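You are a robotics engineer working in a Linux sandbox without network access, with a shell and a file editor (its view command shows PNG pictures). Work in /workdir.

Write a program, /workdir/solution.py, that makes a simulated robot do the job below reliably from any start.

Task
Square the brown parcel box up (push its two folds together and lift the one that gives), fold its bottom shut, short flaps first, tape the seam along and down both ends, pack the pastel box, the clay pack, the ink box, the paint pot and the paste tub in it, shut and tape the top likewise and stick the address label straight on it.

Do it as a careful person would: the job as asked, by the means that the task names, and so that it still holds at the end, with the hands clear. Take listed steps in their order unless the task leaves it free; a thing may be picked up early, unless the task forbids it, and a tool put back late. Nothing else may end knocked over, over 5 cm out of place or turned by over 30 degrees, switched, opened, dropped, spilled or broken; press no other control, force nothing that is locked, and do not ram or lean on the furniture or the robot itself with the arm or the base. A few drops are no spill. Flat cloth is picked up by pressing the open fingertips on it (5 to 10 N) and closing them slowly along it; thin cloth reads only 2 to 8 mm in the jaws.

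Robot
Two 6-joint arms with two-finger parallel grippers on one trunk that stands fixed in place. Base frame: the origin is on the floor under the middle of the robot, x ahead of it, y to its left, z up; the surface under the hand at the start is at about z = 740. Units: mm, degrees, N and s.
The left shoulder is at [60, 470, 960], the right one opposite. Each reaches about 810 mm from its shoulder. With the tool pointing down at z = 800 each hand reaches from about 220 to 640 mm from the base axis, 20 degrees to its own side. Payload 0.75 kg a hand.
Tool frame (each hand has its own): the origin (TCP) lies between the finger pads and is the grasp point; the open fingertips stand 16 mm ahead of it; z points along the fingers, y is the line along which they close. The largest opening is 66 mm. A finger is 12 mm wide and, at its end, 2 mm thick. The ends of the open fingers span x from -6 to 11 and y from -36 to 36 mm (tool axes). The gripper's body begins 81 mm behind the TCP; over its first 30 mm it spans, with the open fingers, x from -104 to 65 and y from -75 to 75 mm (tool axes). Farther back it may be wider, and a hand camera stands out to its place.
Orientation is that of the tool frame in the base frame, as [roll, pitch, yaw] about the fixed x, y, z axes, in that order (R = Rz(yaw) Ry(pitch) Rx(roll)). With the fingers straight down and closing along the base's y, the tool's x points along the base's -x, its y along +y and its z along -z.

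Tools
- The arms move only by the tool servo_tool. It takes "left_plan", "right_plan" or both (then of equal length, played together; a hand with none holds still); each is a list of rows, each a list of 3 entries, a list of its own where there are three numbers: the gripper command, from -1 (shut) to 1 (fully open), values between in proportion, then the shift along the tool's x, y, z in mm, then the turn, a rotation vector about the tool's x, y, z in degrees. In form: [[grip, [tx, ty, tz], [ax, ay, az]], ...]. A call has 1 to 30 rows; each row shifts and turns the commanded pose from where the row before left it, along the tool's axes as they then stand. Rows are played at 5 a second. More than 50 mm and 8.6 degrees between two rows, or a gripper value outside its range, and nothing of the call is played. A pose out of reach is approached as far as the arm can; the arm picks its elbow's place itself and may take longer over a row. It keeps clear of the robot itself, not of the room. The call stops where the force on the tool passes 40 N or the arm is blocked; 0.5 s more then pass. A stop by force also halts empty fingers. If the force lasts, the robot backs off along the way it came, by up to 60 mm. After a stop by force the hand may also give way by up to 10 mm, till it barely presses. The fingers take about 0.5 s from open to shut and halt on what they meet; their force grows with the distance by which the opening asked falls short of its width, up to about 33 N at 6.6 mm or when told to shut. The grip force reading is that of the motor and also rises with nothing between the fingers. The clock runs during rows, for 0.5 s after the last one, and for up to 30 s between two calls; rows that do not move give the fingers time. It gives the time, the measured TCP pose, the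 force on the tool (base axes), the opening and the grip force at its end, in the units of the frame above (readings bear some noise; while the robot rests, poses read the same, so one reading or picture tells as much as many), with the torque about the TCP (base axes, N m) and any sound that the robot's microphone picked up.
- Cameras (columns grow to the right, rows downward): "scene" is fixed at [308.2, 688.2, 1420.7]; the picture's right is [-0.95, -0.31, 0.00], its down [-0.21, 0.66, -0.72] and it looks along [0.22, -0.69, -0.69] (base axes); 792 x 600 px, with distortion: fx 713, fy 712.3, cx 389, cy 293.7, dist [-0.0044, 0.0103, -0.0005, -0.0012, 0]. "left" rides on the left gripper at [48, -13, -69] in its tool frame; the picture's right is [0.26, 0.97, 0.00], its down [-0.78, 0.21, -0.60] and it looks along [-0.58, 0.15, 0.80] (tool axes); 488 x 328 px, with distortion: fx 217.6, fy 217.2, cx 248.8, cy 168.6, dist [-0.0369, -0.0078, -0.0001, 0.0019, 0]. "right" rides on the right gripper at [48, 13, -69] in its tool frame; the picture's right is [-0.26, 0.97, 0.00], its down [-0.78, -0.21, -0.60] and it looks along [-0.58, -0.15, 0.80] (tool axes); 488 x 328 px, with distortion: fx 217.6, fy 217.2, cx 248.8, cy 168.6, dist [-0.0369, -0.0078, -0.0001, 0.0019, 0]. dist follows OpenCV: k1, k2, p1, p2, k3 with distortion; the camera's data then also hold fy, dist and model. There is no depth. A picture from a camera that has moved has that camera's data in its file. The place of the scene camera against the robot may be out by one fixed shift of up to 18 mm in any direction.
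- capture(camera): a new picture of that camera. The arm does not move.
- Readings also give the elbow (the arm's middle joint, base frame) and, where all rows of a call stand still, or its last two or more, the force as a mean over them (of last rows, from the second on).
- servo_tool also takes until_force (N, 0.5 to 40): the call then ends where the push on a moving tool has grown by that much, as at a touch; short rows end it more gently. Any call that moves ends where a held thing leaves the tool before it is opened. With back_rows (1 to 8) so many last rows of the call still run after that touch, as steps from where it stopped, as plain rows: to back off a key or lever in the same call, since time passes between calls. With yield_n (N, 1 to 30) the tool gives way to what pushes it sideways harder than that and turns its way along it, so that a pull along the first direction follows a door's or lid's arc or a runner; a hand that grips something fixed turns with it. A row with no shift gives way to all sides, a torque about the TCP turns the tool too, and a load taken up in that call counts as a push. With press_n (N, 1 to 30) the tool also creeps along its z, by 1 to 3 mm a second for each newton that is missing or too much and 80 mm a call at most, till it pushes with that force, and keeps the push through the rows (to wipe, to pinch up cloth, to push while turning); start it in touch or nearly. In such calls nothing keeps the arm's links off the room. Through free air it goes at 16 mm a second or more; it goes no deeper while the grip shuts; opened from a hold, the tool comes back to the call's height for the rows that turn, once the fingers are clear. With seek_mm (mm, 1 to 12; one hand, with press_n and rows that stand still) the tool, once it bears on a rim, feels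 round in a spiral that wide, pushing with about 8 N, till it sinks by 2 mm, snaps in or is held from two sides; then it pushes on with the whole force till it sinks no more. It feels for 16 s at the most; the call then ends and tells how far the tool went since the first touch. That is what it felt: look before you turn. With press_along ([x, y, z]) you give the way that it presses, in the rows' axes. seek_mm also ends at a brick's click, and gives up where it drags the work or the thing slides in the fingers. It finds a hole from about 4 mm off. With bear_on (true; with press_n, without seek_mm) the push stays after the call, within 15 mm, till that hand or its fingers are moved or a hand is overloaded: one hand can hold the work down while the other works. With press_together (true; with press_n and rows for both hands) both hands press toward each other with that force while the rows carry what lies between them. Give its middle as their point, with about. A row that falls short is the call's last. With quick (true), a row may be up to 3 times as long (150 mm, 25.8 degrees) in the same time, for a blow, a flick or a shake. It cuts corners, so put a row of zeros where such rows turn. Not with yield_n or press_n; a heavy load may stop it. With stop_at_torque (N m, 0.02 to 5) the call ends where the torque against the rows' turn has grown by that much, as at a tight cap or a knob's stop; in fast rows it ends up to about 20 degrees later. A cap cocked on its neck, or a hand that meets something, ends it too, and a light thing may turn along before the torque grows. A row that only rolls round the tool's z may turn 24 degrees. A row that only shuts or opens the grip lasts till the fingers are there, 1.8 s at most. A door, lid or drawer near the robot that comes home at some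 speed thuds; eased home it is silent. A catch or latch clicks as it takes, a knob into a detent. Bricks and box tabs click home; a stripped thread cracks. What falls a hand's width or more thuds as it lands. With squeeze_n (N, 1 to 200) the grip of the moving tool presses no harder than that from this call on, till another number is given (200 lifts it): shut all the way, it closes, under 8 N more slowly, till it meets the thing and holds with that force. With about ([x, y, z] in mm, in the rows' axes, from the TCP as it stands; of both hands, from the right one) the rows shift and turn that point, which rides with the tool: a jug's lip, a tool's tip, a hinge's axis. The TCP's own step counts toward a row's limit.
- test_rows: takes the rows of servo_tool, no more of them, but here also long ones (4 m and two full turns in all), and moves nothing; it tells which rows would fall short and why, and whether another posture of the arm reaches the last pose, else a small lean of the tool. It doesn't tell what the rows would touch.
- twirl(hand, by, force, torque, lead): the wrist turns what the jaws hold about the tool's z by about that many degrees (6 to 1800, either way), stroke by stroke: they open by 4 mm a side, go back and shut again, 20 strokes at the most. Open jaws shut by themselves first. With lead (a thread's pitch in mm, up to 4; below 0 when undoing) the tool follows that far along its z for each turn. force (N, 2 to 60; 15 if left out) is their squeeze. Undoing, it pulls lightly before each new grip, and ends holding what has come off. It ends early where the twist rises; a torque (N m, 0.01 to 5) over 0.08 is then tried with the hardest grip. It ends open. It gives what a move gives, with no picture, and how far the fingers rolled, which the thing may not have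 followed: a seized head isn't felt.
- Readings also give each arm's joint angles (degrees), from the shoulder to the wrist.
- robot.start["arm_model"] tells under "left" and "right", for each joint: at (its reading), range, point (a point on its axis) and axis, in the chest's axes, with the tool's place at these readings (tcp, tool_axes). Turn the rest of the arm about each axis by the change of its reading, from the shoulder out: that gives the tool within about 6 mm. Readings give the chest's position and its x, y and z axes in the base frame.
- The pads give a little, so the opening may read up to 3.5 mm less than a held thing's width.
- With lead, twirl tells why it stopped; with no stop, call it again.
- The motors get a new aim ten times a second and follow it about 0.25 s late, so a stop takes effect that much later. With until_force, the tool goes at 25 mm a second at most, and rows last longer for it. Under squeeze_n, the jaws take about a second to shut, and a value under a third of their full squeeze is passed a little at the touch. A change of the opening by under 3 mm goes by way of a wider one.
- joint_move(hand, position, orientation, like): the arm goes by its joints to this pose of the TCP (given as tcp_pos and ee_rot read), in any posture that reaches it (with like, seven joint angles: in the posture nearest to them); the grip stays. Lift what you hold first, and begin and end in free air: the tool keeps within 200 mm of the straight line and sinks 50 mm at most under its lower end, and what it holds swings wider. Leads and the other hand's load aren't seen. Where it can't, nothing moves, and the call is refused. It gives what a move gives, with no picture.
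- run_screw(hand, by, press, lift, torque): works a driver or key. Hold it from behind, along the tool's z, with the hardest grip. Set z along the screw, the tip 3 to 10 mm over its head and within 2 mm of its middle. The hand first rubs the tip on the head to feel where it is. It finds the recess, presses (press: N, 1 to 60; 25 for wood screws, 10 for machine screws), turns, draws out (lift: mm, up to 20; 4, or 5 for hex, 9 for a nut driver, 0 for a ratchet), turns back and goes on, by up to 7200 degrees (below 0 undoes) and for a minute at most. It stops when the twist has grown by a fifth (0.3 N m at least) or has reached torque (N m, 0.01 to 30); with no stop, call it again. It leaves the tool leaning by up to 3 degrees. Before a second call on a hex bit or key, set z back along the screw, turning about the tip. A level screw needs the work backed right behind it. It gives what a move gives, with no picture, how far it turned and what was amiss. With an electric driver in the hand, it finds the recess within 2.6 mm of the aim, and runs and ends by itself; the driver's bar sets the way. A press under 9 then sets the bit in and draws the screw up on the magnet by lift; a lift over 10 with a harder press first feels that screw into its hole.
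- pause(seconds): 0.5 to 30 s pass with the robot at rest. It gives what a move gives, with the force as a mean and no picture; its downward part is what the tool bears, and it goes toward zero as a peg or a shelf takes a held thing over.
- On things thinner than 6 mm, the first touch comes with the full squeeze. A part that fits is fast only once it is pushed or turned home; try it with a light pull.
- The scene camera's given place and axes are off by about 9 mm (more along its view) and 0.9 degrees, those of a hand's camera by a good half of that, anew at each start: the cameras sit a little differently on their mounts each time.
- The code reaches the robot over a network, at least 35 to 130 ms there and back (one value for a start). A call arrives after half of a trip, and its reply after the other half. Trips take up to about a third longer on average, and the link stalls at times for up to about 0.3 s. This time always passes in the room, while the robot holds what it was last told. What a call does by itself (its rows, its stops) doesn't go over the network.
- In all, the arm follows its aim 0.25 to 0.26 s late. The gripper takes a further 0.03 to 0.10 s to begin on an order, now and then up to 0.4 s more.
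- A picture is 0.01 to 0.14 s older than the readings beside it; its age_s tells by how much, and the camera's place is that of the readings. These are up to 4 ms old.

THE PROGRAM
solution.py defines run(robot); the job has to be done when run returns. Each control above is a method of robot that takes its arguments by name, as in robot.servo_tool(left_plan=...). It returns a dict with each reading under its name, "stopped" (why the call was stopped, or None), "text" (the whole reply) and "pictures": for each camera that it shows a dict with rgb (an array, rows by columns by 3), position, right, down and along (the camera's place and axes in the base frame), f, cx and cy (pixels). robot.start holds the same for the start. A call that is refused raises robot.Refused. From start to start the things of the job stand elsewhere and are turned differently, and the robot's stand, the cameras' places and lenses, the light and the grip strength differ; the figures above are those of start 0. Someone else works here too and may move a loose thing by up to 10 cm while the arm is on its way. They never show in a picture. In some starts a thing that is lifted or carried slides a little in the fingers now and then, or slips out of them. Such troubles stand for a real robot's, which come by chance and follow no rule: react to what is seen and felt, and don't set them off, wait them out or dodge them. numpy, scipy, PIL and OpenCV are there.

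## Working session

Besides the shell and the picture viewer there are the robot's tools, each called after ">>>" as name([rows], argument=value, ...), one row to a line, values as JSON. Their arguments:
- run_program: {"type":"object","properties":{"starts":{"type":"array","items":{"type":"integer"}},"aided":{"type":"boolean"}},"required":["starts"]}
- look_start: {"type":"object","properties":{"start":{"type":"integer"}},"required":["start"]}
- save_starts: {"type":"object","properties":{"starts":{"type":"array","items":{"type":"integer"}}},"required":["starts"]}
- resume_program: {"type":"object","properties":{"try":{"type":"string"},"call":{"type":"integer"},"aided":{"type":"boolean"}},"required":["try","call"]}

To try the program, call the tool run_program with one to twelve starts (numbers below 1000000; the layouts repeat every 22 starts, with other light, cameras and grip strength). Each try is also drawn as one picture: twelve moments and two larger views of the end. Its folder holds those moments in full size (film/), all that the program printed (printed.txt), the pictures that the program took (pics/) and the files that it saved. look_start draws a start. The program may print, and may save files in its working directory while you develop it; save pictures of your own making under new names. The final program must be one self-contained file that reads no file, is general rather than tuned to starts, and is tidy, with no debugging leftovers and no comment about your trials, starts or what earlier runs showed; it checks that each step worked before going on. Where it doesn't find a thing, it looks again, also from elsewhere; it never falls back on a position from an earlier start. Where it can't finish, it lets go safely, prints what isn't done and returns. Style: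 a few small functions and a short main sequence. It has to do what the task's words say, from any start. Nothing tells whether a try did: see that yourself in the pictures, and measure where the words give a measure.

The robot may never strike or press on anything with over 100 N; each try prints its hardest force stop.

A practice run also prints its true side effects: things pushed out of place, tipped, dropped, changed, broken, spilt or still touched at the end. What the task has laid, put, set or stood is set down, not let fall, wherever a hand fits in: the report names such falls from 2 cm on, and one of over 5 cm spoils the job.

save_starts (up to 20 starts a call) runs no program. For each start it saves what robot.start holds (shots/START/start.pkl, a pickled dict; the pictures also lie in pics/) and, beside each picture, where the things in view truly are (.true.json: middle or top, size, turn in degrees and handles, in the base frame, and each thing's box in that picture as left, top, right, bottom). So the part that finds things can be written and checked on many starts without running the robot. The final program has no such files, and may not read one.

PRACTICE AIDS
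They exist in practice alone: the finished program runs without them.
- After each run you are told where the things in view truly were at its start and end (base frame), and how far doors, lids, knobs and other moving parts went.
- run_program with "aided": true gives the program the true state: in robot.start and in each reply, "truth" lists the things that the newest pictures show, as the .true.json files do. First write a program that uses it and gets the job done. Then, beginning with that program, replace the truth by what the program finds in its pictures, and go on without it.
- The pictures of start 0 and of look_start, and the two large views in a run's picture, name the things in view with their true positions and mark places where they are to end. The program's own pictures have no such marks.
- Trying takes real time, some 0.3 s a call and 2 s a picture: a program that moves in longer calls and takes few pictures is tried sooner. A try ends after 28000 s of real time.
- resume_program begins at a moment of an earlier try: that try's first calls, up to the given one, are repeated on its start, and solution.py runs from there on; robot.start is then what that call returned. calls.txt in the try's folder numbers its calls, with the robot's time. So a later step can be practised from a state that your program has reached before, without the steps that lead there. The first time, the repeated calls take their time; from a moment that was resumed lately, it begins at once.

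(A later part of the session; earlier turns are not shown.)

```bash
cd /workdir; ls; cat solution.py; cat lib1.py; cat common.py
```

```text
__pycache__
cam.py
common.py
d.sh
dry.py
fitf.py
fitk.py
kin.py
last.sh
lay.py
layouts.pkl
lg.sh
lib0.py
lib1.py
ls.sh
mont.py
pics
runs
shots
solution.py
start0
t.py
tab.py
v
import sys,time; sys.path.insert(0,'/workdir')
from common import *
def run(robot):
    b=Bot(robot,('037_start33',48))
    B,P=boxframe(b,(437,-19,823,-88));th=58.5
    C=P(0,-80*cosd(th),3.4+80*sind(th))
    g=lambda C,Q,bend=20,**k:backgrip(C,Q,th,10,bend,-1,y=0,**k)
    b.move(right=W(P(-130,-260,240)),left=W(P(-160,60,200)))
    w=g(C,B,back=55,g=1)
    b.go(right=W(w[0]+V(0,0,50),w[1],1),left=W(V(330,250,930),frame([.6,-1,-.5],y=[1,1,0]),1))
    b.move(right=W(w[0]-V(0,0,20)));b.move(right=W(g(C,B)[0]-V(0,0,18)),step=12);b.show('in');b.pic('right')
    b.move(right=g(C,B),step=5);b.grip('right',-1);b.pic('left');b.show('grip')
    Q1=np.array([-Z,X,-Y]).T
    b.move(right=g(C+V(-10,0,50),B));b.show('lift')
    for t,c in((.33,(460,-60,925)),(.66,(440,-60,930)),(1,(430,-50,900))):
        b.move(right=[g(c,slerp(B,Q1,t))],turn=4);b.show(f'{t}');print(b.truth().get('box'))
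    b.pic('left');b.pic()
    b.move(right=g((430,-50,863),Q1,bend=5),step=5);b.show('down');print(b.truth().get('box'))
    b.grip('right',.6);b.show('open');b.move(right=g((430,-50,863),Q1,bend=5,back=70));b.pic('left');b.show('out');print(b.truth().get('box'))
import numpy as np, cv2, math, pickle, os, re, builtins, copy
from scipy.spatial.transform import Rotation as Rot
np.set_printoptions(precision=1,suppress=True,linewidth=200)
from lib0 import rv,Rz,Ry,Rx,logd,V,unit,DOWN,frame,pose,SH,LO,HI,chain,fk,ik,reach,joints,print
X,Y,Z=np.eye(3)
def cosd(a): return math.cos(math.radians(a))
def sind(a): return math.sin(math.radians(a))
def grav(h,q):
    el,w,p,R=chain(h,q);a=np.cross(Z,unit((w-SH[h])*[1,1,0]));s=-1 if h=='left' else 1
    c=w+R[:,2]*100;f=(el+w)/2;u=(SH[h]+el)/2;G=V(0,0,-9.81e-3)
    t=lambda o,ax,ms:sum(np.cross(x-o,G*m)@ax for x,m in ms)
    return t(SH[h],a,[(c,.9),(f,.9),(u,.8)]),t(w,unit(w-el)*s,[(c,.9)])
def lead(h,q,way):
    g2,g4=grav(h,q)
    sag=V(0,.13*g2+.1,.33,.45*g4,0,0);fr=V(.11,.28+.065*abs(g2),.42,.2,.22,.2)
    return fr*way-sag
def wrap(a): return (np.asarray(a)+180)%360-180
def jac(h,q):
    p,R=fk(h,q);J=np.zeros((6,6))
    for j in range(6):
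        d=q.copy();d[j]+=.01;p2,R2=fk(h,d);J[:3,j]=(p2-p)/1000/np.radians(.01);J[3:,j]=logd(R2@R.T)/.01
    return J
STIFF=V(60,265,227,14,37,10)
def balls(h,q,g):
    el,w,p,R=chain(h,q);o=16.5*(g+1);s=-1 if h=='left' else 1
    B=[(0,k*(o+d),z,r) for k in(-1,1) for d,z,r in((1,10,6),(3,-4,9),(6,-20,14),(9,-42,22))]
    B+=[(0,y,-85,21) for y in(-60,-30,0,30,60)]+[(48,13*s,-69,16),(-10,0,-115,28),(-50,0,-118,22),(-82,0,-115,29),(0,0,-150,32),(0,0,-200,32)]
    B=np.array(B,float);P=np.c_[p+B[:,:3]@R.T,B[:,3]]
    return np.r_[P,[[*(w+(el-w)*t),30] for t in np.arange(.12,1.01,.11)]]
def gap(A,B): return (np.linalg.norm(A[:,None,:3]-B[None,:,:3],axis=2)-A[:,None,3]-B[None,:,3]).min()
def near(q,q0):
    alt=q+V(0,0,0,180,-2*q[4],180)
    c=[q0+wrap(x-q0) for x in(q,alt)]
    return min(c,key=lambda x:np.abs(x-q0).sum())
class Arm:
    def __init__(s,h,r):
        s.h=h;s.aim=pose(r,h);s.sent=pose(r,h);s.g=1.;s.way=np.zeros(6);s.trim=np.zeros(6);s.push=np.zeros(3);s.q=ik(h,*s.aim);s.j=joints(r,h)
    def row(s,p,R,g,push):
        q=ik(s.h,p,R)
        if q is None or reach(s.h,p,R)>604.5:
            print('OUT OF REACH',s.h,p,reach(s.h,p,R));q=s.q;P,S=p,R
        else:
            dq=wrap(q-s.q);s.way=np.clip(s.way+dq/.15,-1,1);s.trim=s.trim*np.exp(-np.abs(dq).max()/25)
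            extra=np.degrees(jac(s.h,q)[:3].T@push/STIFF) if np.any(push) else 0
            P,S=fk(s.h,q+lead(s.h,q,s.way)+s.trim+extra)
        p0,R0=s.sent;s.sent=(P,S);s.aim=(p,R);s.q=q;s.j=near(q,s.j);s.g=g;s.push=push
        return [float(g),(R0.T@(P-p0)).tolist(),logd(R0.T@S).tolist()]
def W(p=None,R=None,g=None,F=None): return (p,R,g,F)
class Wrap:
    def __init__(s,r): s._r=r;s.real=not isinstance(r,Dry)
    def __getattr__(s,k): return getattr(s._r,k)
class Dry:
    def __init__(s,n): s.start=pickle.load(open(f'/workdir/shots/{n}/start.pkl','rb'))
class Bot:
    def __init__(s,robot,state=None):
        robot=Wrap(robot);s.robot=robot;s.r=s.last=robot.start;s.n=0;s.mem={}
        if state: s.A,s.n,s.mem,s.r=pickle.load(open(f'/workdir/runs/{state[0]}/state.pkl','rb'))[state[1]]
        else: s.A={h:Arm(h,s.r) for h in SH}
        s.states={};s.hist=[]
        if state:
            old=pickle.load(open(f'/workdir/runs/{state[0]}/state.pkl','rb'));s.states={k:v for k,v in old.items() if k<=state[1]}
    def done(s,r):
        s.n+=1
        if 'clock' in r: s.r={k:v for k,v in r.items() if k!='pictures'}
        s.last=r;s.keep()
        return r
    def keep(s):
        if not s.robot.real: return
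        s.states[s.n]=copy.deepcopy((s.A,s.n,s.mem,s.r));pickle.dump(s.states,open('state.pkl','wb'))
    def pose(s,h): return pose(s.r,h)
    def aim(s,h): return s.A[h].aim
    def move(s,left=None,right=None,step=36,turn=6.5,**kw):
        ways={h:(w if isinstance(w,list) else [w]) for h,w in(('left',left),('right',right)) if w is not None}
        N=max(len(w) for w in ways.values());P={h:[] for h in ways};cur={h:(*s.A[h].aim,s.A[h].g,s.A[h].push) for h in ways}
        for i in range(N):
            tg={};n=1
            for h,w in ways.items():
                t=tuple(w[min(i,len(w)-1)])+(None,)*4
                tg[h]=tuple(c if x is None else (np.array(x,float) if k in(0,3) else x) for k,(c,x) in enumerate(zip(cur[h],t)))
                n=max(n,math.ceil(max(np.linalg.norm(tg[h][0]-cur[h][0])/step,np.linalg.norm(logd(cur[h][1].T@tg[h][1]))/turn,np.linalg.norm(tg[h][3]-cur[h][3])/3)-1e-6))
            for h in ways:
                p,R,_,F=cur[h];q,S,g,G=tg[h];a=logd(R.T@S)
                for k in range(1,n+1): P[h].append((p+(q-p)*k/n,R@rv(a*k/n),g,F+(G-F)*k/n))
                cur[h]=tg[h]
        M=len(next(iter(P.values())))
        for i in range(0,M,30):
            plans={};trail={}
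            for h in ways:
                a=s.A[h];trail[h]=[copy.copy(a)];plans[h+'_plan']=[]
                for t in P[h][i:i+30]: plans[h+'_plan'].append(a.row(*t));trail[h].append(copy.copy(a))
            s.check(trail)
            r=s.robot.servo_tool(**plans,**kw) if s.robot.real else s.fake();st=r['stopped']
            if 'out of reach' in r.get('text',''):
                print('  FELL SHORT:',re.search(r'.*out of reach.*',r['text']).group(0));s.done(r);raise RuntimeError('fell short')
            if st:
                print('  stopped:',st[:110] if 'as much as was asked' not in st else 'touch')
                k=int(re.search(r'row (\d+)',st).group(1)) if re.search(r'row (\d+)',st) else len(trail[h])-1
                for h in ways:
                    a=s.A[h]=trail[h][k];m=pose(r,h)
                    if "row's line" in st:
                        o=trail[h][k-1].sent;e=a.sent;d=e[0]-o[0]
                        f=np.clip((m[0]-o[0])@d/max(d@d,1e-9),-9,1) if d@d>1e-6 else 0
                        a.sent=(o[0]+f*d,o[1]@rv(logd(o[1].T@e[1])*max(f,0)))
                    else: a.sent=m
                    a.aim=(m[0],a.aim[1]);a.push=np.zeros(3);q=ik(h,*a.aim);a.q=a.q if q is None else q
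            s.done(r)
            if st: break
        return r
    def go(s,**tg):
        Q={h:(s.A[h].q,ik(h,t[0],t[1])) for h,t in tg.items()}
        for h,(a,e) in Q.items():
            if e is None: print('OUT OF REACH go',h,tg[h][0]);return
        n=2
        while True:
            P={h:[fk(h,a+(e-a)*k/n) for k in range(n+1)] for h,(a,e) in Q.items()}
            w=max(max(np.linalg.norm(u[0]-v[0])/42,np.linalg.norm(logd(u[1].T@v[1]))/7.6) for p in P.values() for u,v in zip(p,p[1:]))
            w=max(w,max(np.abs(e-a).max()/n/12 for a,e in Q.values()))
            if w<=1: break
            n=max(n+1,int(n*w))
        return s.move(**{h:[W(*x,tg[h][2]) for x in P[h][1:]] for h in P},step=43,turn=7.7)
    def fake(s):
        r=dict(s.r);r['stopped']=None;r['text']=''
        for h,a in s.A.items(): r[h+'_tcp_pos']=list(a.aim[0]);r[h+'_ee_rot']=list(Rot.from_matrix(a.aim[1]).as_euler('xyz',degrees=True));r[h+'_joint angles']=list(np.insert(a.j,2,0))
        return r
    def check(s,trail):
        n=len(next(iter(trail.values())));worst={}
        for k in range(n):
            A={h:trail[h][k] if h in trail else s.A[h] for h in SH};B={h:balls(h,A[h].q,A[h].g) for h in SH}
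            c={'arms':gap(*B.values())-15}
            for h in trail:
                j=A[h].j;m=np.minimum(j-LO,HI-j);c[f'{h} J{m.argmin()+1}']=m.min()-3;c[h+' table']=(B[h][8:,2]-B[h][8:,3]).min()-745
                if k: c[h+' fast']=22-np.abs(j-trail[h][k-1].j).max()
                P=B[h][B[h][:,0]-B[h][:,3]<175]
                if len(P): c[h+' stand']=(P[:,2]-P[:,3]).min()-845
            for key,v in c.items():
                if v<worst.get(key,(0,))[0]: worst[key]=(v,k)
        if worst: print(f'  WARN #{s.n+1}',{k:(round(float(v[0])),v[1]) for k,v in worst.items()})
    def settle(s,*hands,tol=1.2,n=3):
        for i in range(n):
            W={}
            for h in hands:
                a=s.A[h];m=s.pose(h)
                if np.linalg.norm(m[0]-a.aim[0])<tol: continue
                e=wrap(a.q-ik(h,*m));big=np.abs(e)>.07
                back=big&(e*a.way<0.5*np.abs(e))
                a.trim=a.trim+np.clip(np.where(big,np.where(back,.6*e,e),0),-1.5,1.5);a.way=np.where(big,np.sign(e),a.way);W[h]=[(None,)]*2
            if not W: break
            s.move(**W)
    def grip(s,h,g,**kw): return s.move(**{h:(None,None,g)},**kw)
    def pic(s,c='scene'): return s.done(s.robot.capture(camera=c))['pictures'][c] if s.robot.real else s.done(s.fake()) and None
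    def pause(s,t): return s.done(s.robot.pause(seconds=t) if s.robot.real else s.fake())
    def jm(s,h,p,R,like=None):
        kw={} if like is None else {'like':np.insert(like,2,0).tolist()}
        r=s.robot.joint_move(hand=h,position=list(map(float,p)),orientation=Rot.from_matrix(R).as_euler('xyz',degrees=True).tolist(),**kw) if s.robot.real else None
        a=s.A[h];a.aim=a.sent=(np.array(p,float),R);a.q=ik(h,*a.aim);a.trim=np.zeros(6);a.push=np.zeros(3)
        a.j=joints(r,h) if r else (a.q if like is None else near(a.q,np.array(like,float)));return s.done(r or s.fake())
    def truth(s):
        T=s.mem.setdefault('T',{});new={t['name'].replace('brown parcel ',''):t for t in list(s.r.get('truth',[]))+list(s.last.get('truth',[]))};T.update(new);return new
    def show(s,tag,hands='lr'):
        o=f'#{s.n} {tag} t{s.r["clock"]:.0f}'
        for h in SH:
            if h[0] in hands:
                p,R=s.pose(h);o+=f' {h[0]}:{p.round().astype(int)} e{(p-s.A[h].aim[0]).round().astype(int)} F{np.round(s.r[h+"_contact_force"]).astype(int)} w{s.r[h+"_width"]:.0f}'
        T=s.truth()
        if 'box' in T: b=T['box'];o+=f' | box{[int(x) for x in b["centre"]]} y{b["yaw"]:.0f} t{b["tilt"]}'
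        for k,t in sorted(T.items()):
            if k.startswith('box ') and 'now' in t and k not in('box back wall',): o+=' '+''.join(w[0] for w in k.split()[1:3])+f'{t["now"]:.0f}'
        print(re.sub(r'\[ +','[',re.sub(r'  +',' ',o)).replace(',',''))
from lib1 import *
def boxframe(b,default=(425,-25,823,-90)):
    t=b.truth().get('box inside') or b.mem['T']['box inside'] if b.robot.real else dict(top=default[:3],yaw=default[3])
    B=Rz(t['yaw']+90);O=V(*t['top'][:2],740)+B@V(40,0,0)
    return B,(lambda x,y,z:O+B@V(x,y,z))
def flapgrips(C,Q,th,splay=0,p=26,x=-98,s=12,g=None):
    out={}
    S=Q@Rx(90-th)
    for h,k in(('left',1),('right',-1)):
        T=S@Rz(-k*splay)
        out[h]=W(V(*C)+Q@V(0,k*110,0)+S@V(-42,k*1.7,s)+T@V(x+42,0,0),T@Ry(p-90)@DOWN,g)
    return out
def path(f,a,b,n):
    ws=[f(*[u+(v-u)*k/n for u,v in zip(a,b)]) for k in range(1,n+1)]
    return {h:[w[h] for w in ws] for h in ws[0]}
def ang(b,k='left wall'):
    T=b.truth()
    if k=='left wall':
        for n,f in(('left wall',0),('right wall',0),('back wall',1)):
            if 'box '+n in T: return 180-T['box '+n]['now'] if f else T['box '+n]['now']
    return T.get('box '+k,{}).get('now')
def backgrip(C,Q,th,yaw,bend,roll,x=-100,y=-45,back=0,g=None):
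    """C tube centre, Q lying->world"""
    T=Q@Ry(bend);H=V(*C)+Q@V(-46,-80*cosd(th),80*sind(th)+1.7)
    z=V(cosd(yaw),sind(yaw),0)
    return W(H+T@(V(x+46,y,0)-back*z),T@frame(z,y=roll*Z),g)
def slerp(A,B,t): return A@rv(logd(A.T@B)*t)
```

```bash
cd /workdir; cat lib0.py; cat d.sh lg.sh ls.sh last.sh; cat mont.py; cat cam.py
```

```text
import numpy as np, cv2, math, pickle, os
from scipy.spatial.transform import Rotation as Rot
np.set_printoptions(precision=1,suppress=True,linewidth=160)
def rv(v): return Rot.from_rotvec(np.radians(v)).as_matrix()
def Rz(a): return rv([0,0,a])
def Ry(a): return rv([0,a,0])
def Rx(a): return rv([a,0,0])
def logd(R): return np.degrees(Rot.from_matrix(R).as_rotvec())
def V(*a): return np.array(a,float)
def unit(v): v=np.asarray(v,float); return v/np.linalg.norm(v)
DOWN=np.diag([-1.,1,-1])
def frame(z,y=None,x=None):
    z=unit(z)
    if y is not None:
        y=unit(np.asarray(y,float)-z*np.dot(y,z)); x=np.cross(y,z)
    else:
        x=unit(np.asarray(x,float)-z*np.dot(x,z)); y=np.cross(z,x)
    return np.array([x,y,z]).T
def pose(r,h): return np.array(r[h+'_tcp_pos'],float),Rot.from_euler('xyz',r[h+'_ee_rot'],degrees=True).as_matrix()
SH={'left':V(60,470,960),'right':V(60,-470,960)}
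LO=V(-175,-104,2,-175,-105,-175);HI=V(175,70,178,175,126,175)
def chain(h,q):
    s=-1 if h=='left' else 1
    R1=Rz(s*q[0]);R2=R1@Ry(q[1]);el=SH[h]+R2@V(59.55,0,300)
    R3=R2@Ry(q[2]);w=el+R3@V(0,0,300);R4=R3@Rz(s*q[3]);R5=R4@Ry(q[4]);R6=R5@Rz(s*q[5])
    return el,w,w+R6@V(0,0,199.8),R6
def fk(h,q): return chain(h,q)[2:]
def ik(h,p,R,flip=False):
    s=-1 if h=='left' else 1
    w=np.asarray(p,float)-R[:,2]*199.8-SH[h]
    a=math.degrees(math.atan2(w[1],w[0]));r=math.hypot(w[0],w[1]);d=np.linalg.norm(w)
    L1=math.hypot(59.55,300);b=math.degrees(math.atan2(59.55,300))
    c=(d*d-L1*L1-9e4)/(600*L1)
    if c>1: return None
    e=math.degrees(math.acos(c))
    q2=math.degrees(math.atan2(r,w[2])-math.atan2(300*math.sin(math.radians(e)),L1+300*c))-b
    q3=e+b
    M=(Rz(a)@Ry(q2+q3)).T@R
    q4=math.degrees(math.atan2(M[1,2],M[0,2]));q5=math.degrees(math.acos(np.clip(M[2,2],-1,1)));q6=math.degrees(math.atan2(M[2,1],-M[2,0]))
    if flip: q4,q5,q6=(q4+360)%360-180,-q5,(q6+360)%360-180
    return V(s*a,q2,q3,s*q4,q5,s*q6)
def reach(h,p,R): return np.linalg.norm(np.asarray(p,float)-R[:,2]*199.8-SH[h])
def joints(r,h): return np.delete(np.array(r[h+'_joint angles']),2)
class Bot:
    def __init__(s,robot,state=None):
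        s.robot=robot;s.r=robot.start;s.n=0
        s.cmd={h:pose(s.r,h) for h in SH};s.g={h:1. for h in SH}
        if state: s.cmd,s.g,s.n=pickle.load(open(f'/workdir/runs/{state[0]}/state.pkl','rb'))[state[1]]
        s.states={};s.hist=[]
    def done(s,r):
        s.n+=1
        if 'clock' in r: s.r=r
        s.last=r
        s.states[s.n]=(dict(s.cmd),dict(s.g),s.n);pickle.dump(s.states,open('state.pkl','wb'))
        s.hist.append((s.n,dict(s.cmd),{k:v for k,v in r.items() if k!='pictures'}));pickle.dump(s.hist,open('hist.pkl','wb'))
        return r
    def pose(s,h): return pose(s.r,h)
    def move(s,left=None,right=None,step=45,turn=8,**kw):
        ways={h:(w if isinstance(w,list) else [w]) for h,w in(('left',left),('right',right)) if w is not None}
        N=max(len(w) for w in ways.values());P={h:[] for h in ways};cur={h:(*s.cmd[h],s.g[h]) for h in ways}
        for i in range(N):
            tg={};n=1
            for h,w in ways.items():
                t=w[min(i,len(w)-1)];p,R,g=cur[h]
                q=p if t[0] is None else np.array(t[0],float);S=R if len(t)<2 or t[1] is None else t[1];g=t[2] if len(t)>2 else g
                tg[h]=(q,S,g);n=max(n,math.ceil(max(np.linalg.norm(q-p)/step,np.linalg.norm(logd(R.T@S))/turn)-1e-6))
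            for h in ways:
                p,R,_=cur[h];q,S,g=tg[h];a=logd(R.T@S)
                for k in range(1,n+1): P[h].append((p+(q-p)*k/n,R@rv(a*k/n),g))
                cur[h]=tg[h]
        M=len(next(iter(P.values())))
        for i in range(0,M,30):
            plans={};c0=dict(s.cmd)
            for h in ways:
                p,R=s.cmd[h];rows=[]
                for q,S,g in P[h][i:i+30]:
                    if reach(h,q,S)>604: print('OUT OF REACH',h,q,reach(h,q,S))
                    rows.append([float(g),(R.T@(q-p)).tolist(),logd(R.T@S).tolist()]);p,R=q,S
                plans[h+'_plan']=rows;s.cmd[h]=(p,R);s.g[h]=g
            r=s.robot.servo_tool(**plans,**kw)
            if r['stopped']:
                print('  stopped:',r['stopped'] if 'as much as was asked' not in r['stopped'] else 'touch')
                import re
                m=re.search(r'row (\d+)',r['stopped'])
                for h in ways:
                    if "row's line" in r['stopped']:
                        k=i+int(m.group(1))-1;a=P[h][k-1] if k>i else c0[h];e=P[h][k];d=e[0]-a[0]
                        f=np.clip((pose(r,h)[0]-a[0])@d/max(d@d,1e-9),-9,1) if d@d>1e-6 else 0
                        s.cmd[h]=(a[0]+f*d,a[1]@rv(logd(a[1].T@e[1])*max(f,0)))
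                    else: s.cmd[h]=pose(r,h)
            s.done(r)
            if r['stopped']: break
        return r
    def grip(s,h,g,**kw): return s.move(**{h:(None,None,g)},**kw)
    def pic(s,c='scene'): return s.done(s.robot.capture(camera=c))['pictures'][c]
    def pause(s,t): return s.done(s.robot.pause(seconds=t))
    def jm(s,h,p,R,like=None):
        kw={} if like is None else {'like':np.insert(like,2,0).tolist()}
        r=s.robot.joint_move(hand=h,position=list(map(float,p)),orientation=Rot.from_matrix(R).as_euler('xyz',degrees=True).tolist(),**kw)
        s.cmd[h]=(np.array(p,float),R);return s.done(r)
    def truth(s): return {t['name'].replace('brown parcel ',''):t for t in s.last.get('truth',s.r.get('truth',[]))} if hasattr(s,'last') else {t['name'].replace('brown parcel ',''):t for t in s.r.get('truth',[])}
    def show(s,tag,hands='lr'):
        o=f'#{s.n} {tag} t{s.r["clock"]:.0f}'
        for h in SH:
            if h[0] in hands:
                p,R=s.pose(h);o+=f' {h[0]}:{p.round().astype(int)} e{(p-s.cmd[h][0]).round().astype(int)} F{np.round(s.r[h+"_contact_force"]).astype(int)} w{s.r[h+"_width"]:.0f}'
        T=s.truth()
        if 'box' in T: b=T['box'];o+=f' | box{[int(x) for x in b["centre"]]} y{b["yaw"]:.0f} t{b["tilt"]}'
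        for k,t in sorted(T.items()):
            if k.startswith('box ') and 'now' in t: o+=' '+''.join(w[0] for w in k.split()[1:3])+f'{t["now"]:.0f}'
        print(o)
import builtins
_log=open('log.txt','w',buffering=1) if os.path.basename(os.getcwd())!='workdir' else None
def print(*a): builtins.print(*a,file=_log)
#!/bin/bash
cd /workdir; python3 dry.py $1 2>&1 | grep -v '^#\|^    ' | awk '!/OUT OF/ || !(n++%8)' | head -${2:-20}
#!/bin/bash
R=${1:-$(/workdir/last.sh)}
cat $R/log.txt | sed 's/ \(bb\|bt\|fb\|ft\|lb\|lt\|rb\|rt\)-\?[01]\b//g; s/ w66//g; s/ w0//g; s/ rw[0-9]*//; s/ t[0-9][0-9]* l:/ l:/' | grep -v 'stopped: touch'
#!/bin/bash
/workdir/lg.sh $1 | sed 's/ [lr]:\[[^]]*\]//g'
#!/bin/bash
ls -d /workdir/runs/* | sort | tail -1
import sys,cv2,numpy as np,glob,os
# mont.py out cols scale files...
out,cols,sc=sys.argv[1],int(sys.argv[2]),float(sys.argv[3])
ims=[]
for f in sys.argv[4:]:
    crop=None
    if ':' in f: f,c=f.split(':'); crop=[int(x) for x in c.split(',')]
    im=cv2.imread(f)
    if crop: im=im[crop[1]:crop[3],crop[0]:crop[2]]
    im=cv2.resize(im,None,fx=sc,fy=sc,interpolation=cv2.INTER_CUBIC if sc>1 else cv2.INTER_AREA)
    cv2.putText(im,os.path.basename(f)[:-4],(4,14),0,0.5,(0,255,255),1)
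    ims.append(im)
H=max(i.shape[0] for i in ims);W=max(i.shape[1] for i in ims)
rows=-(-len(ims)//cols)
M=np.zeros((rows*H,cols*W,3),np.uint8)
for k,i in enumerate(ims): M[k//cols*H:k//cols*H+i.shape[0],k%cols*W:k%cols*W+i.shape[1]]=i
cv2.imwrite(out,M)
import numpy as np, cv2, json
def load(f):
    f=f[:-4] if f.endswith('.png') else f
    c=json.load(open(f+'.json'))
    c={k:(np.array(v,float) if isinstance(v,list) else v) for k,v in c.items()}
    c['rgb']=cv2.imread(f+'.png')[:,:,::-1].copy()
    return c
def axes(c): return np.array([c['right'],c['down'],c['along']],float)
def proj(c,P):
    q=(np.asarray(P,float)-c['position'])@axes(c).T
    z=np.maximum(q[...,2],1e-3)
    x,y=q[...,0]/z,q[...,1]/z
    k1,k2,p1,p2,k3=c['dist'];r2=np.minimum(x*x+y*y,3.0);d=1+k1*r2+k2*r2*r2+k3*r2**3
    return np.stack([c['f']*(x*d+2*p1*x*y+p2*(r2+2*x*x))+c['cx'],c['fy']*(y*d+p1*(r2+2*y*y)+2*p2*x*y)+c['cy']],-1)
def ray(c,uv):
    uv=np.asarray(uv,float)
    K=np.array([[c['f'],0,c['cx']],[0,c['fy'],c['cy']],[0,0,1]])
    n=cv2.undistortPoints(uv.reshape(-1,1,2),K,np.array(c['dist'],float)).reshape(-1,2)
    d=np.c_[n,np.ones(len(n))]@axes(c)
    return (d/np.linalg.norm(d,axis=1,keepdims=True)).reshape(uv.shape[:-1]+(3,))
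def onz(c,uv,z):
    d=ray(c,uv); return c['position']+d*((z-c['position'][2])/d[...,2:])
def top(c,z,x0,x1,y0,y1,s=2,grid=50):
    # rows: x decreasing, cols: y decreasing
    X,Y=np.meshgrid(np.arange(x1,x0,-1/s),np.arange(y1,y0,-1/s),indexing='ij')
    uv=proj(c,np.stack([X,Y,np.full_like(X,z)],-1)).astype(np.float32)
    im=cv2.remap(c['rgb'][:,:,::-1],uv[...,0],uv[...,1],cv2.INTER_CUBIC).copy()
    if grid:
        ov=im.copy()
        for x in range(int(np.ceil(x0/grid)*grid),int(x1),grid):
            r=int((x1-x)*s);cv2.line(ov,(0,r),(im.shape[1],r),(255,255,0),1);cv2.putText(im,str(x),(0,r-2),0,.4,(0,255,255));cv2.putText(ov,str(x),(0,r-2),0,.4,(0,255,255))
        for y in range(int(np.ceil(y0/grid)*grid),int(y1),grid):
            r=int((y1-y)*s);cv2.line(ov,(r,0),(r,im.shape[0]),(255,255,0),1);cv2.putText(im,str(y),(r+2,10),0,.4,(0,255,255));cv2.putText(ov,str(y),(r+2,10),0,.4,(0,255,255))
        im=cv2.addWeighted(im,.7,ov,.3,0)
    return im
```

View /workdir/start0/pics/000_scene.png

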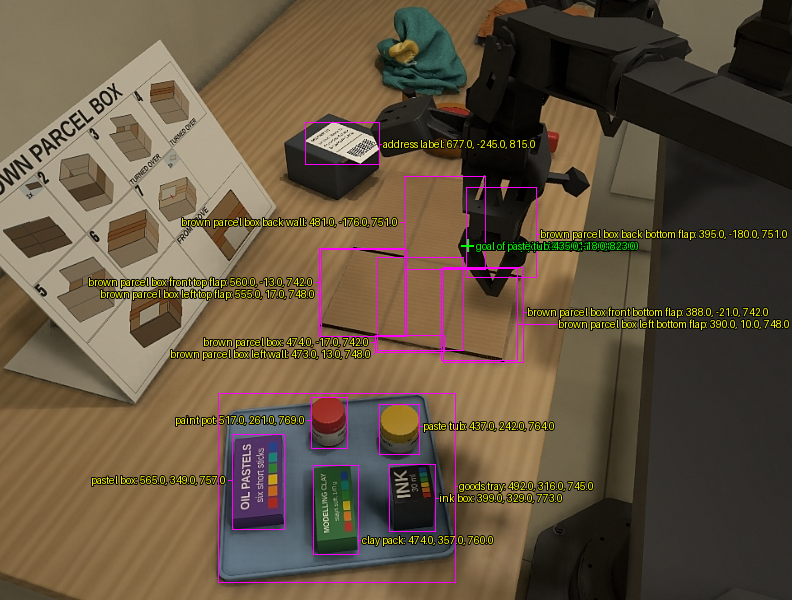

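>>> resume_program(try="037_start33", call=48, aided=true)

```text
start 33: the program ran to its end; ended at 111 s after 18 calls; force stops 0; side effects: none; picture: runs/038_start33/film.png
truly, at the start (base frame, mm): brown parcel box middle [465.0, -25.0, 742.0], turned -90.0 degrees; pastel box middle [524.0, 411.0, 757.0], turned 19.0 degrees; brown parcel box inside top [425.0, -25.0, 823.0], turned -90.0 degrees; clay pack middle [508.0, 320.0, 760.0], turned 19.0 degrees; ink box middle [529.0, 243.0, 773.0], turned 19.0 degrees; paint pot middle [607.0, 355.0, 769.0], turned 109.0 degrees; paste tub middle [619.0, 274.0, 764.0], turned 109.0 degrees; address label middle [679.0, -180.0, 815.0], turned -90.0 degrees; goods tray middle [550.0, 335.0, 745.0], turned 19.0 degrees; brown parcel box front bottom flap middle [379.0, -25.0, 742.0], turned to 0.0 degrees (shut 90.0, open 0.0); brown parcel box left bottom flap middle [383.0, 5.0, 748.0], turned to 0.0 degrees (shut 90.0, open 0.0); brown parcel box back bottom flap middle [379.0, -185.0, 751.0], turned to 0.0 degrees (shut 90.0, open 0.0); brown parcel box right bottom flap middle [383.0, -215.0, 745.0], turned to -0.0 degrees (shut 90.0, open 0.0); brown parcel box left wall middle [465.0, 5.0, 748.0], turned to 2.0 degrees (shut 90.0, open 0.0); brown parcel box back wall middle [465.0, -185.0, 751.0], turned to 178.0 degrees (shut 90.0, open 0.0); brown parcel box right wall middle [465.0, -215.0, 745.0], turned to 2.0 degrees (shut 90.0, open 0.0)
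truly, at the end (base frame, mm): brown parcel box middle [440.0, 35.0, 866.0], turned 179.0 degrees; pastel box middle [524.0, 411.0, 757.0], turned 19.0 degrees; brown parcel box inside top [439.0, -47.0, 906.0], turned 179.0 degrees; ink box middle [529.0, 243.0, 773.0], turned 19.0 degrees; paint pot middle [607.0, 355.0, 769.0], turned 109.0 degrees; paste tub middle [619.0, 274.0, 764.0], turned 109.0 degrees; address label middle [679.0, -180.0, 815.0], turned -90.0 degrees; brown parcel box back bottom flap middle [383.0, -120.0, 953.0], turned to -1.3 degrees (shut 90.0, open 0.0); brown parcel box right bottom flap middle [300.0, -40.0, 949.0], turned to -0.0 degrees (shut 90.0, open 0.0); brown parcel box back wall middle [383.0, -119.0, 866.0], turned to 110.3 degrees (shut 90.0, open 0.0); brown parcel box left bottom flap middle [523.0, -44.0, 949.0], turned to 0.0 degrees (shut 90.0, open 0.0); brown parcel box front bottom flap middle [440.0, 35.0, 953.0], turned to 0.0 degrees (shut 90.0, open 0.0); brown parcel box right wall middle [300.0, -41.0, 866.0], turned to 69.7 degrees (shut 90.0, open 0.0); brown parcel box left wall middle [523.0, -44.0, 866.0], turned to 69.7 degrees (shut 90.0, open 0.0); brown parcel box back top flap middle [383.0, -119.0, 780.0], turned to 0.0 degrees (shut 90.0, open 0.0); brown parcel box right top flap middle [300.0, -40.0, 784.0], turned to 0.1 degrees (shut 90.0, open 0.0)
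truly, parts that move: brown parcel box front bottom flap turns from 90 (shut) to 0 (open) degrees: 0 at the start, -0.2 to 0 on the way, 0 at the end; brown parcel box left bottom flap turns from 90 (shut) to 0 (open) degrees: 0 at the start, 0 to 0 on the way, 0 at the end; brown parcel box back bottom flap turns from 90 (shut) to 0 (open) degrees: 0 at the start, -8.8 to 7.8 on the way, -1.3 at the end; brown parcel box right bottom flap turns from 90 (shut) to 0 (open) degrees: -0 at the start, -0 to -0 on the way, -0 at the end; brown parcel box left wall turns from 90 (shut) to 0 (open) degrees: 2 at the start, 2 to 71.8 on the way, 69.7 at the end; brown parcel box back wall turns from 90 (shut) to 0 (open) degrees: 178 at the start, 59.8 to 178 on the way, 110.3 at the end; brown parcel box right wall turns from 90 (shut) to 0 (open) degrees: 2 at the start, 2 to 120.2 on the way, 69.7 at the end; brown parcel box left top flap turns from 90 (shut) to 0 (open) degrees: 0 at the start, 0 to 0 on the way, 0 at the end
```

```bash
cd /workdir; ./lg.sh; ls runs/038_start33/pics | tail
```

```text
#52 in l:[332 248 936] e[2 -2 6] F[3 -1 -2] r:[384 -103 891] e[0 3 9] F[-2 -3 3] | box[477 -18 742] y-88 t0 bb2 lw58
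#56 grip l:[332 249 937] e[2 -1 7] F[3 -1 -3] r:[385 -103 910] e[0 3 10] F[0 2 -1] w3 | box[469 -19 754] y-88 t7 bb-9 lw58
#57 lift l:[332 249 937] e[2 -1 7] F[3 -1 -3] r:[374 -105 958] e[0 1 8] F[0 2 -3] w2 | box[426 -47 785] y-88 t19 lw68
#58 0.33 l:[332 249 937] e[2 -1 7] F[3 -1 -3] r:[384 -110 1036] e[-2 -1 6] F[1 0 -4] w2 | box[394 -8 877] y-117 t49 lw72
{'name': 'brown parcel box', 'centre': [394.0, -8.0, 877.0], 'size': [220.0, 91.0, 4.0], 'yaw': -117.0, 'tilt': 49, 'foot_top_z': [811.0, 942.0]}
#59 0.66 l:[332 250 937] e[2 0 7] F[2 0 -2] r:[386 -128 1044] e[-1 -2 5] F[0 0 -4] w2 | box[395 26 931] y-151 t80 lw72
{'name': 'brown parcel box', 'centre': [395.0, 26.0, 931.0], 'size': [220.0, 91.0, 4.0], 'yaw': -151.0, 'tilt': 80, 'foot_top_z': [856.0, 1007.0]}
#60 1 l:[331 250 937] e[1 0 7] F[2 0 -1] r:[386 -139 1005] e[-3 -1 8] F[1 1 1] w2 | box[436 37 948] y180 t107 bb-2 lw70
{'name': 'brown parcel box', 'centre': [436.0, 37.0, 948.0], 'size': [220.0, 91.0, 4.0], 'yaw': 180.0, 'tilt': 107, 'foot_top_z': [902.0, 994.0]}
#63 down l:[331 250 937] e[1 0 7] F[2 0 -1] r:[387 -124 971] e[-1 1 8] F[-4 -5 0] w2 | box[440 31 872] y180 t92 bb-2 lw70
{'name': 'brown parcel box', 'centre': [440.0, 31.0, 872.0], 'size': [220.0, 91.0, 4.0], 'yaw': 180.0, 'tilt': 92, 'foot_top_z': [826.0, 918.0]}
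#64 open l:[331 250 937] e[1 0 7] F[2 0 0] r:[387 -123 971] e[-1 1 8] F[-1 -1 -1] w53 | box[440 35 866] y179 t90 lw70
#66 out l:[331 250 937] e[1 0 7] F[2 1 -1] r:[377 -131 1039] e[1 -1 8] F[0 1 -2] w53 | box[440 35 866] y179 t90 lw70
{'name': 'brown parcel box', 'centre': [440.0, 35.0, 866.0], 'size': [220.0, 91.0, 4.0], 'yaw': 179.0, 'tilt': 90, 'foot_top_z': [821.0, 912.0]}
071_right.json
071_right.png
075_left.json
075_left.png
081_left.json
081_left.png
082_scene.json
082_scene.png
086_left.json
086_left.png
```

View /workdir/runs/038_start33/film.png

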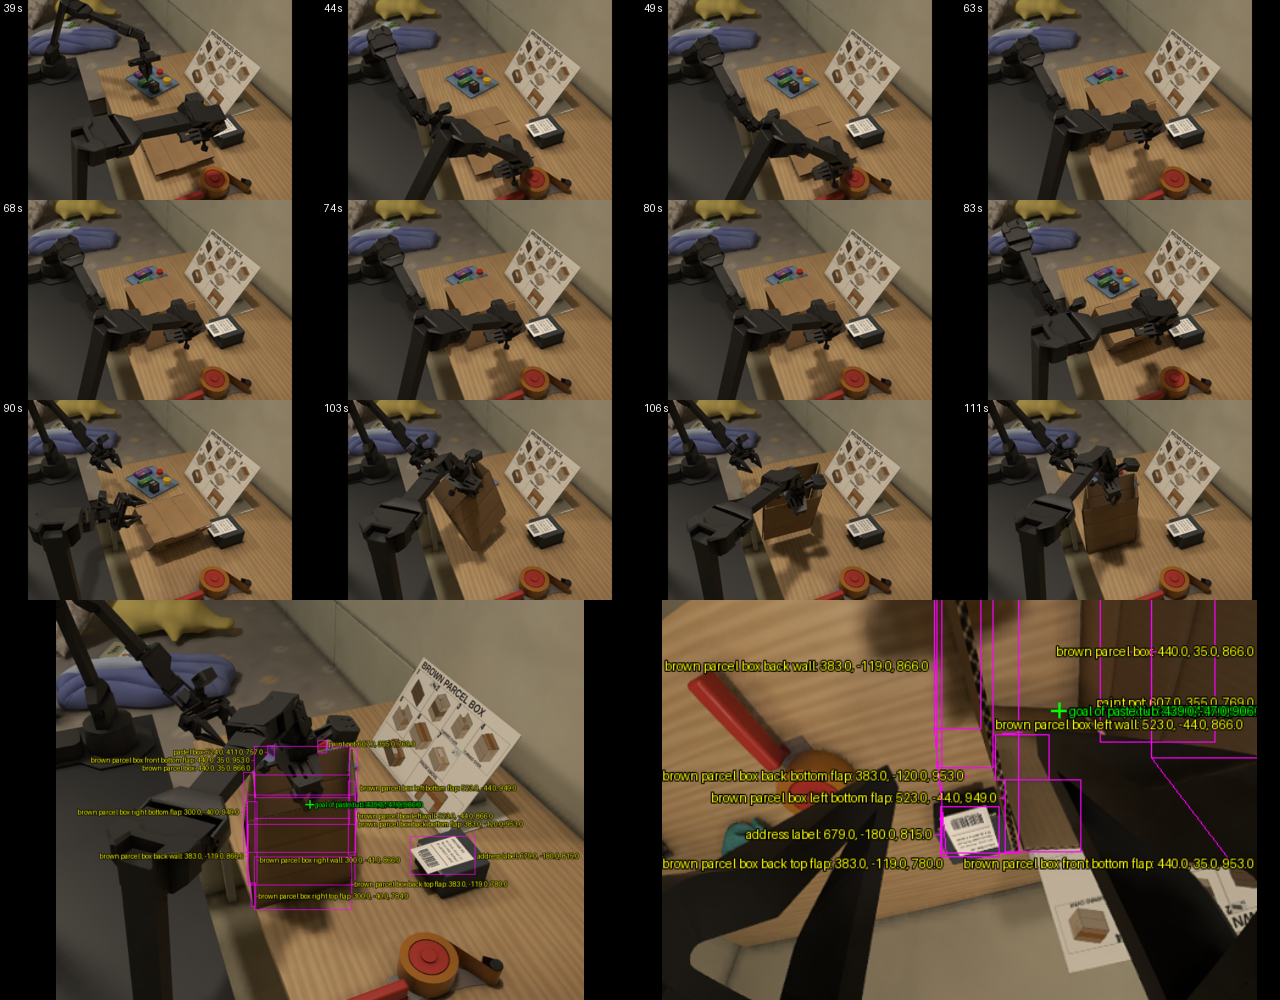

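```bash
cd /workdir; cat runs/028_start33/solution.py; echo ------; cat runs/032_start33/solution.py; echo -----; cat runs/036_start33/solution.py; echo ----; cat runs/037_start33/solution.py; ls runs v
```

```text
import sys,time; sys.path.insert(0,'/workdir')
from lib1 import *
def run(robot):
    b=Bot(robot)
    b.jm('left',[380,250,1000],DOWN);b.jm('right',[430,-397,950],DOWN)
    b.move(right=([500,-390,860],Ry(25)@DOWN));b.pic('right')
    b.move(right=([450,-397,830],DOWN));b.settle('right');b.pic('right')
    b.move(right=([450,-397,766],DOWN),step=12);b.settle('right');b.show('at')
    b.grip('right',-1);b.show('grip');b.pic('right')
    b.move(right=([450,-397,800],DOWN),step=8);b.pause(1);b.show('lift');print(b.r.get('right_mean force'),b.r['right_wrist_torque'],b.r['right_finger_force'],b.truth().get('red tape gun'))
    b.move(right=([450,-397,950],DOWN));b.pause(1);b.show('lift');print(b.r.get('right_mean force'),b.r['right_wrist_torque'],b.truth().get('red tape gun'));b.pic('right');b.pic()
    R=frame(Y,x=Z)
    b.move(right=[([450,-300,1050],Rz(45)@Ry(-45)@DOWN),([450,-100,1050],R)],left=([400,150,900],frame([0.2,-1,0],x=-Z)));b.pause(1);b.show('turned');print(b.r.get('right_mean force'),b.r['right_wrist_torque']);b.pic('right');b.pic();b.pic('left');print(b.truth().get('red tape gun'))
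------
import sys,time; sys.path.insert(0,'/workdir')
from lib1 import *
be=38
G=np.array([[-cosd(be),0,sind(be)],[0,1,0],[-sind(be),0,-cosd(be)]]).T   # gun axes in tool
RO=G@V(192,-31,0)
def gun(p,lean,yaw=0):
    Rg=Rz(yaw)@Ry(-lean)@np.array([-Z,X,-Y]).T
    R=Rg@G.T
    return np.array(p,float)-R@RO,R
def run(robot):
    b=Bot(robot,('029_start33',29))
    def tg(): 
        t=b.truth().get('red tape gun');print('   ',t and (t['centre'],t['yaw'],t['tilt'],t['foot_top_z']),b.r['right_wrist_torque'],[k for k in b.truth() if 'tape' in k],[l for l in b.r['text'].split('\n') if 'sound' in l or 'hear' in l])
    RL=frame([0.0,-1,-.15],x=[0,0,-1])
    b.move(left=([440,55,830],))
    b.move(left=([440,190,880],frame([0.0,-1,-1],x=[0,0,1])))
    for lean,x0,z in((35,505,738),):
        b.move(right=gun([x0,0,810],lean))
        b.move(right=gun([x0,0,z],lean),step=6);b.pause(3);b.show(f'down {lean}','r');b.pic('left');tg()
        for x in (x0-25,x0-60):
            b.move(right=gun([x,0,z],lean),step=3);b.show(f'{x}','r');b.pic('left');tg()
        print(b.r['text'],b.r.keys())
        b.move(right=gun([x0-60,0,830],lean),step=8);b.show('up','r');b.pic('left');tg()
    b.pic()
-----
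import sys,time; sys.path.insert(0,'/workdir')
from lib1 import *
def boxframe(b):
    t=b.truth().get('box inside') or b.mem['T']['box inside'] if b.robot.real else dict(top=[425,-25,823],yaw=-90)
    B=Rz(t['yaw']+90);O=V(*t['top'][:2],740)+B@V(40,0,0)
    return B,(lambda x,y,z:O+B@V(x,y,z))
def run(robot):
    b=Bot(robot);b.pic()
    la,ra,h=19,24,2.5
    B,P=boxframe(b);x=-8
    RL=B@Rx(-la)@Rz(-90)@DOWN;tl=RL@V(6,0,16)
    RR=B@Rx(ra)@Rz(90)@DOWN;tr=RR@V(6,0,16)
    b.move(left=W(P(x,134,130)-tl,RL,-1),right=W(P(x,-294,130)-tr,RR,-1))
    b.move(left=W(P(x,126,20)-tl,RL),right=W(P(x,-294,20)-tr,RR));b.settle('left','right')
    b.move(left=W(P(x,126,-8)-tl),right=W(P(x,-294,-4)-tr),step=4)
    dl=b.pose('left')[0][2]+tl[2]-740;dr=b.pose('right')[0][2]+tr[2]-740;print('---',la,ra,h,round(dl,1),round(dr,1));b.show('down')
    b.move(right=W(P(x,-293,dr+h+2)-tr))
    b.move(right=W(P(x,-275,dr+h)-tr),step=3);b.settle('right');b.show('touch')
    b.move(right=W(F=B@V(0,7,-1)),left=W(F=B@V(0,-6,-3)));b.show('sq')
    for a,F in((6,11),(11,10),(18,6),(28,3),(40,1.5),(52,1),(62,1)):
        b.move(right=W(P(x,-115-160*cosd(a),dr+h+160*(sind(a)-sind(2)))-tr,F=B@V(0,F,0)),left=W(F=B@V(0,1-F,-F/2)),step=6);b.show(f'up{a}')
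    b.pic()
    b.move(right=W(P(x,-135-160*cosd(45),160*sind(45))-tr,F=V(0,0,0)),left=W(F=V(0,0,0)),step=12);b.show('back')
    b.move(right=W(P(x,-300,120)-tr),step=12);b.show('back')
    b.move(right=W(P(x,-300,220)-tr),left=W(P(x,170,150)-tl));b.show('rel');b.pause(3);b.show('rest');b.pic()
----
import sys,time; sys.path.insert(0,'/workdir')
from common import *
def run(robot):
    b=Bot(robot,('036_start33',26))
    B,P=boxframe(b);x=-8
    RL=B@Rz(-22)@Ry(-48)@DOWN;tl=RL@V(6,0,16)
    RR=B@Rx(24)@Rz(90)@DOWN;tr=RR@V(-6,0,16)
    b.move(left=W(P(-150,-30,130)-tl,RL),right=W(P(x,-290,60)-tr,RR))
    b.move(left=W(P(-140,-50,30)-tl),right=W(P(x,-282,20)-tr));b.settle('left','right')
    b.move(left=[W(P(-114,-60,12)-tl),W(P(-112,-60,-6)-tl,F=V(0,0,-3))],step=6);b.show('pin');b.pic('left')
    def fold(a):
        if a<=80: return P(x,-112-160*cosd(a)-3,3+160*sind(a)-20)-tr
        return P(x,-110-140*cosd(a)-3.4*sind(a),3.4+140*sind(a)-3.4*cosd(a))-tr
    b.move(right=W(fold(13),F=B@V(0,4,0)),step=6);b.show('touch')
    for a,F in((25,3),(40,2),(60,1.5),(80,1),(100,1),(112,1)):
        b.move(right=W(fold(a),F=B@V(0,F,0)),step=10);b.show(f'up{a}')
    for a in (118,124):
        b.move(right=W(fold(60),F=V(0,0,0)),step=15);b.show('back')
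        b.move(right=[W(fold(90)),W(fold(a),F=B@V(0,1,0))],step=15);b.show(f'up{a}')
    b.move(right=[W(fold(95),F=V(0,0,0)),W(fold(60))],step=15);b.show('back');b.pause(5);b.show('wait')
    b.move(right=W(P(x,-260,220)-tr),left=[W(P(-116,-60,15)-tl,F=V(0,0,0)),W(P(-160,-40,60)-tl)],step=20);b.show('rel');b.pic('left');b.pic()
runs:
003_start11
004_start11
005_start38
006_start33
007_start33
008_start33
009_start33
010_start33
011_start33
012_start33
013_start33
014_start33
015_start33
016_start33
017_start33
018_start33
018_start38
019_start33
020_start33
021_start33
022_start33
023_start33
024_start33
025_start33
026_start33
027_start33
028_start33
029_start33
030_start33
031_start33
032_start33
033_start33
034_start33
035_start33
036_start33
037_start33
038_start33

v:
a.png
b.png
sc0.png
sc1.png
sc2.png
sc3.png
sc4.png
```

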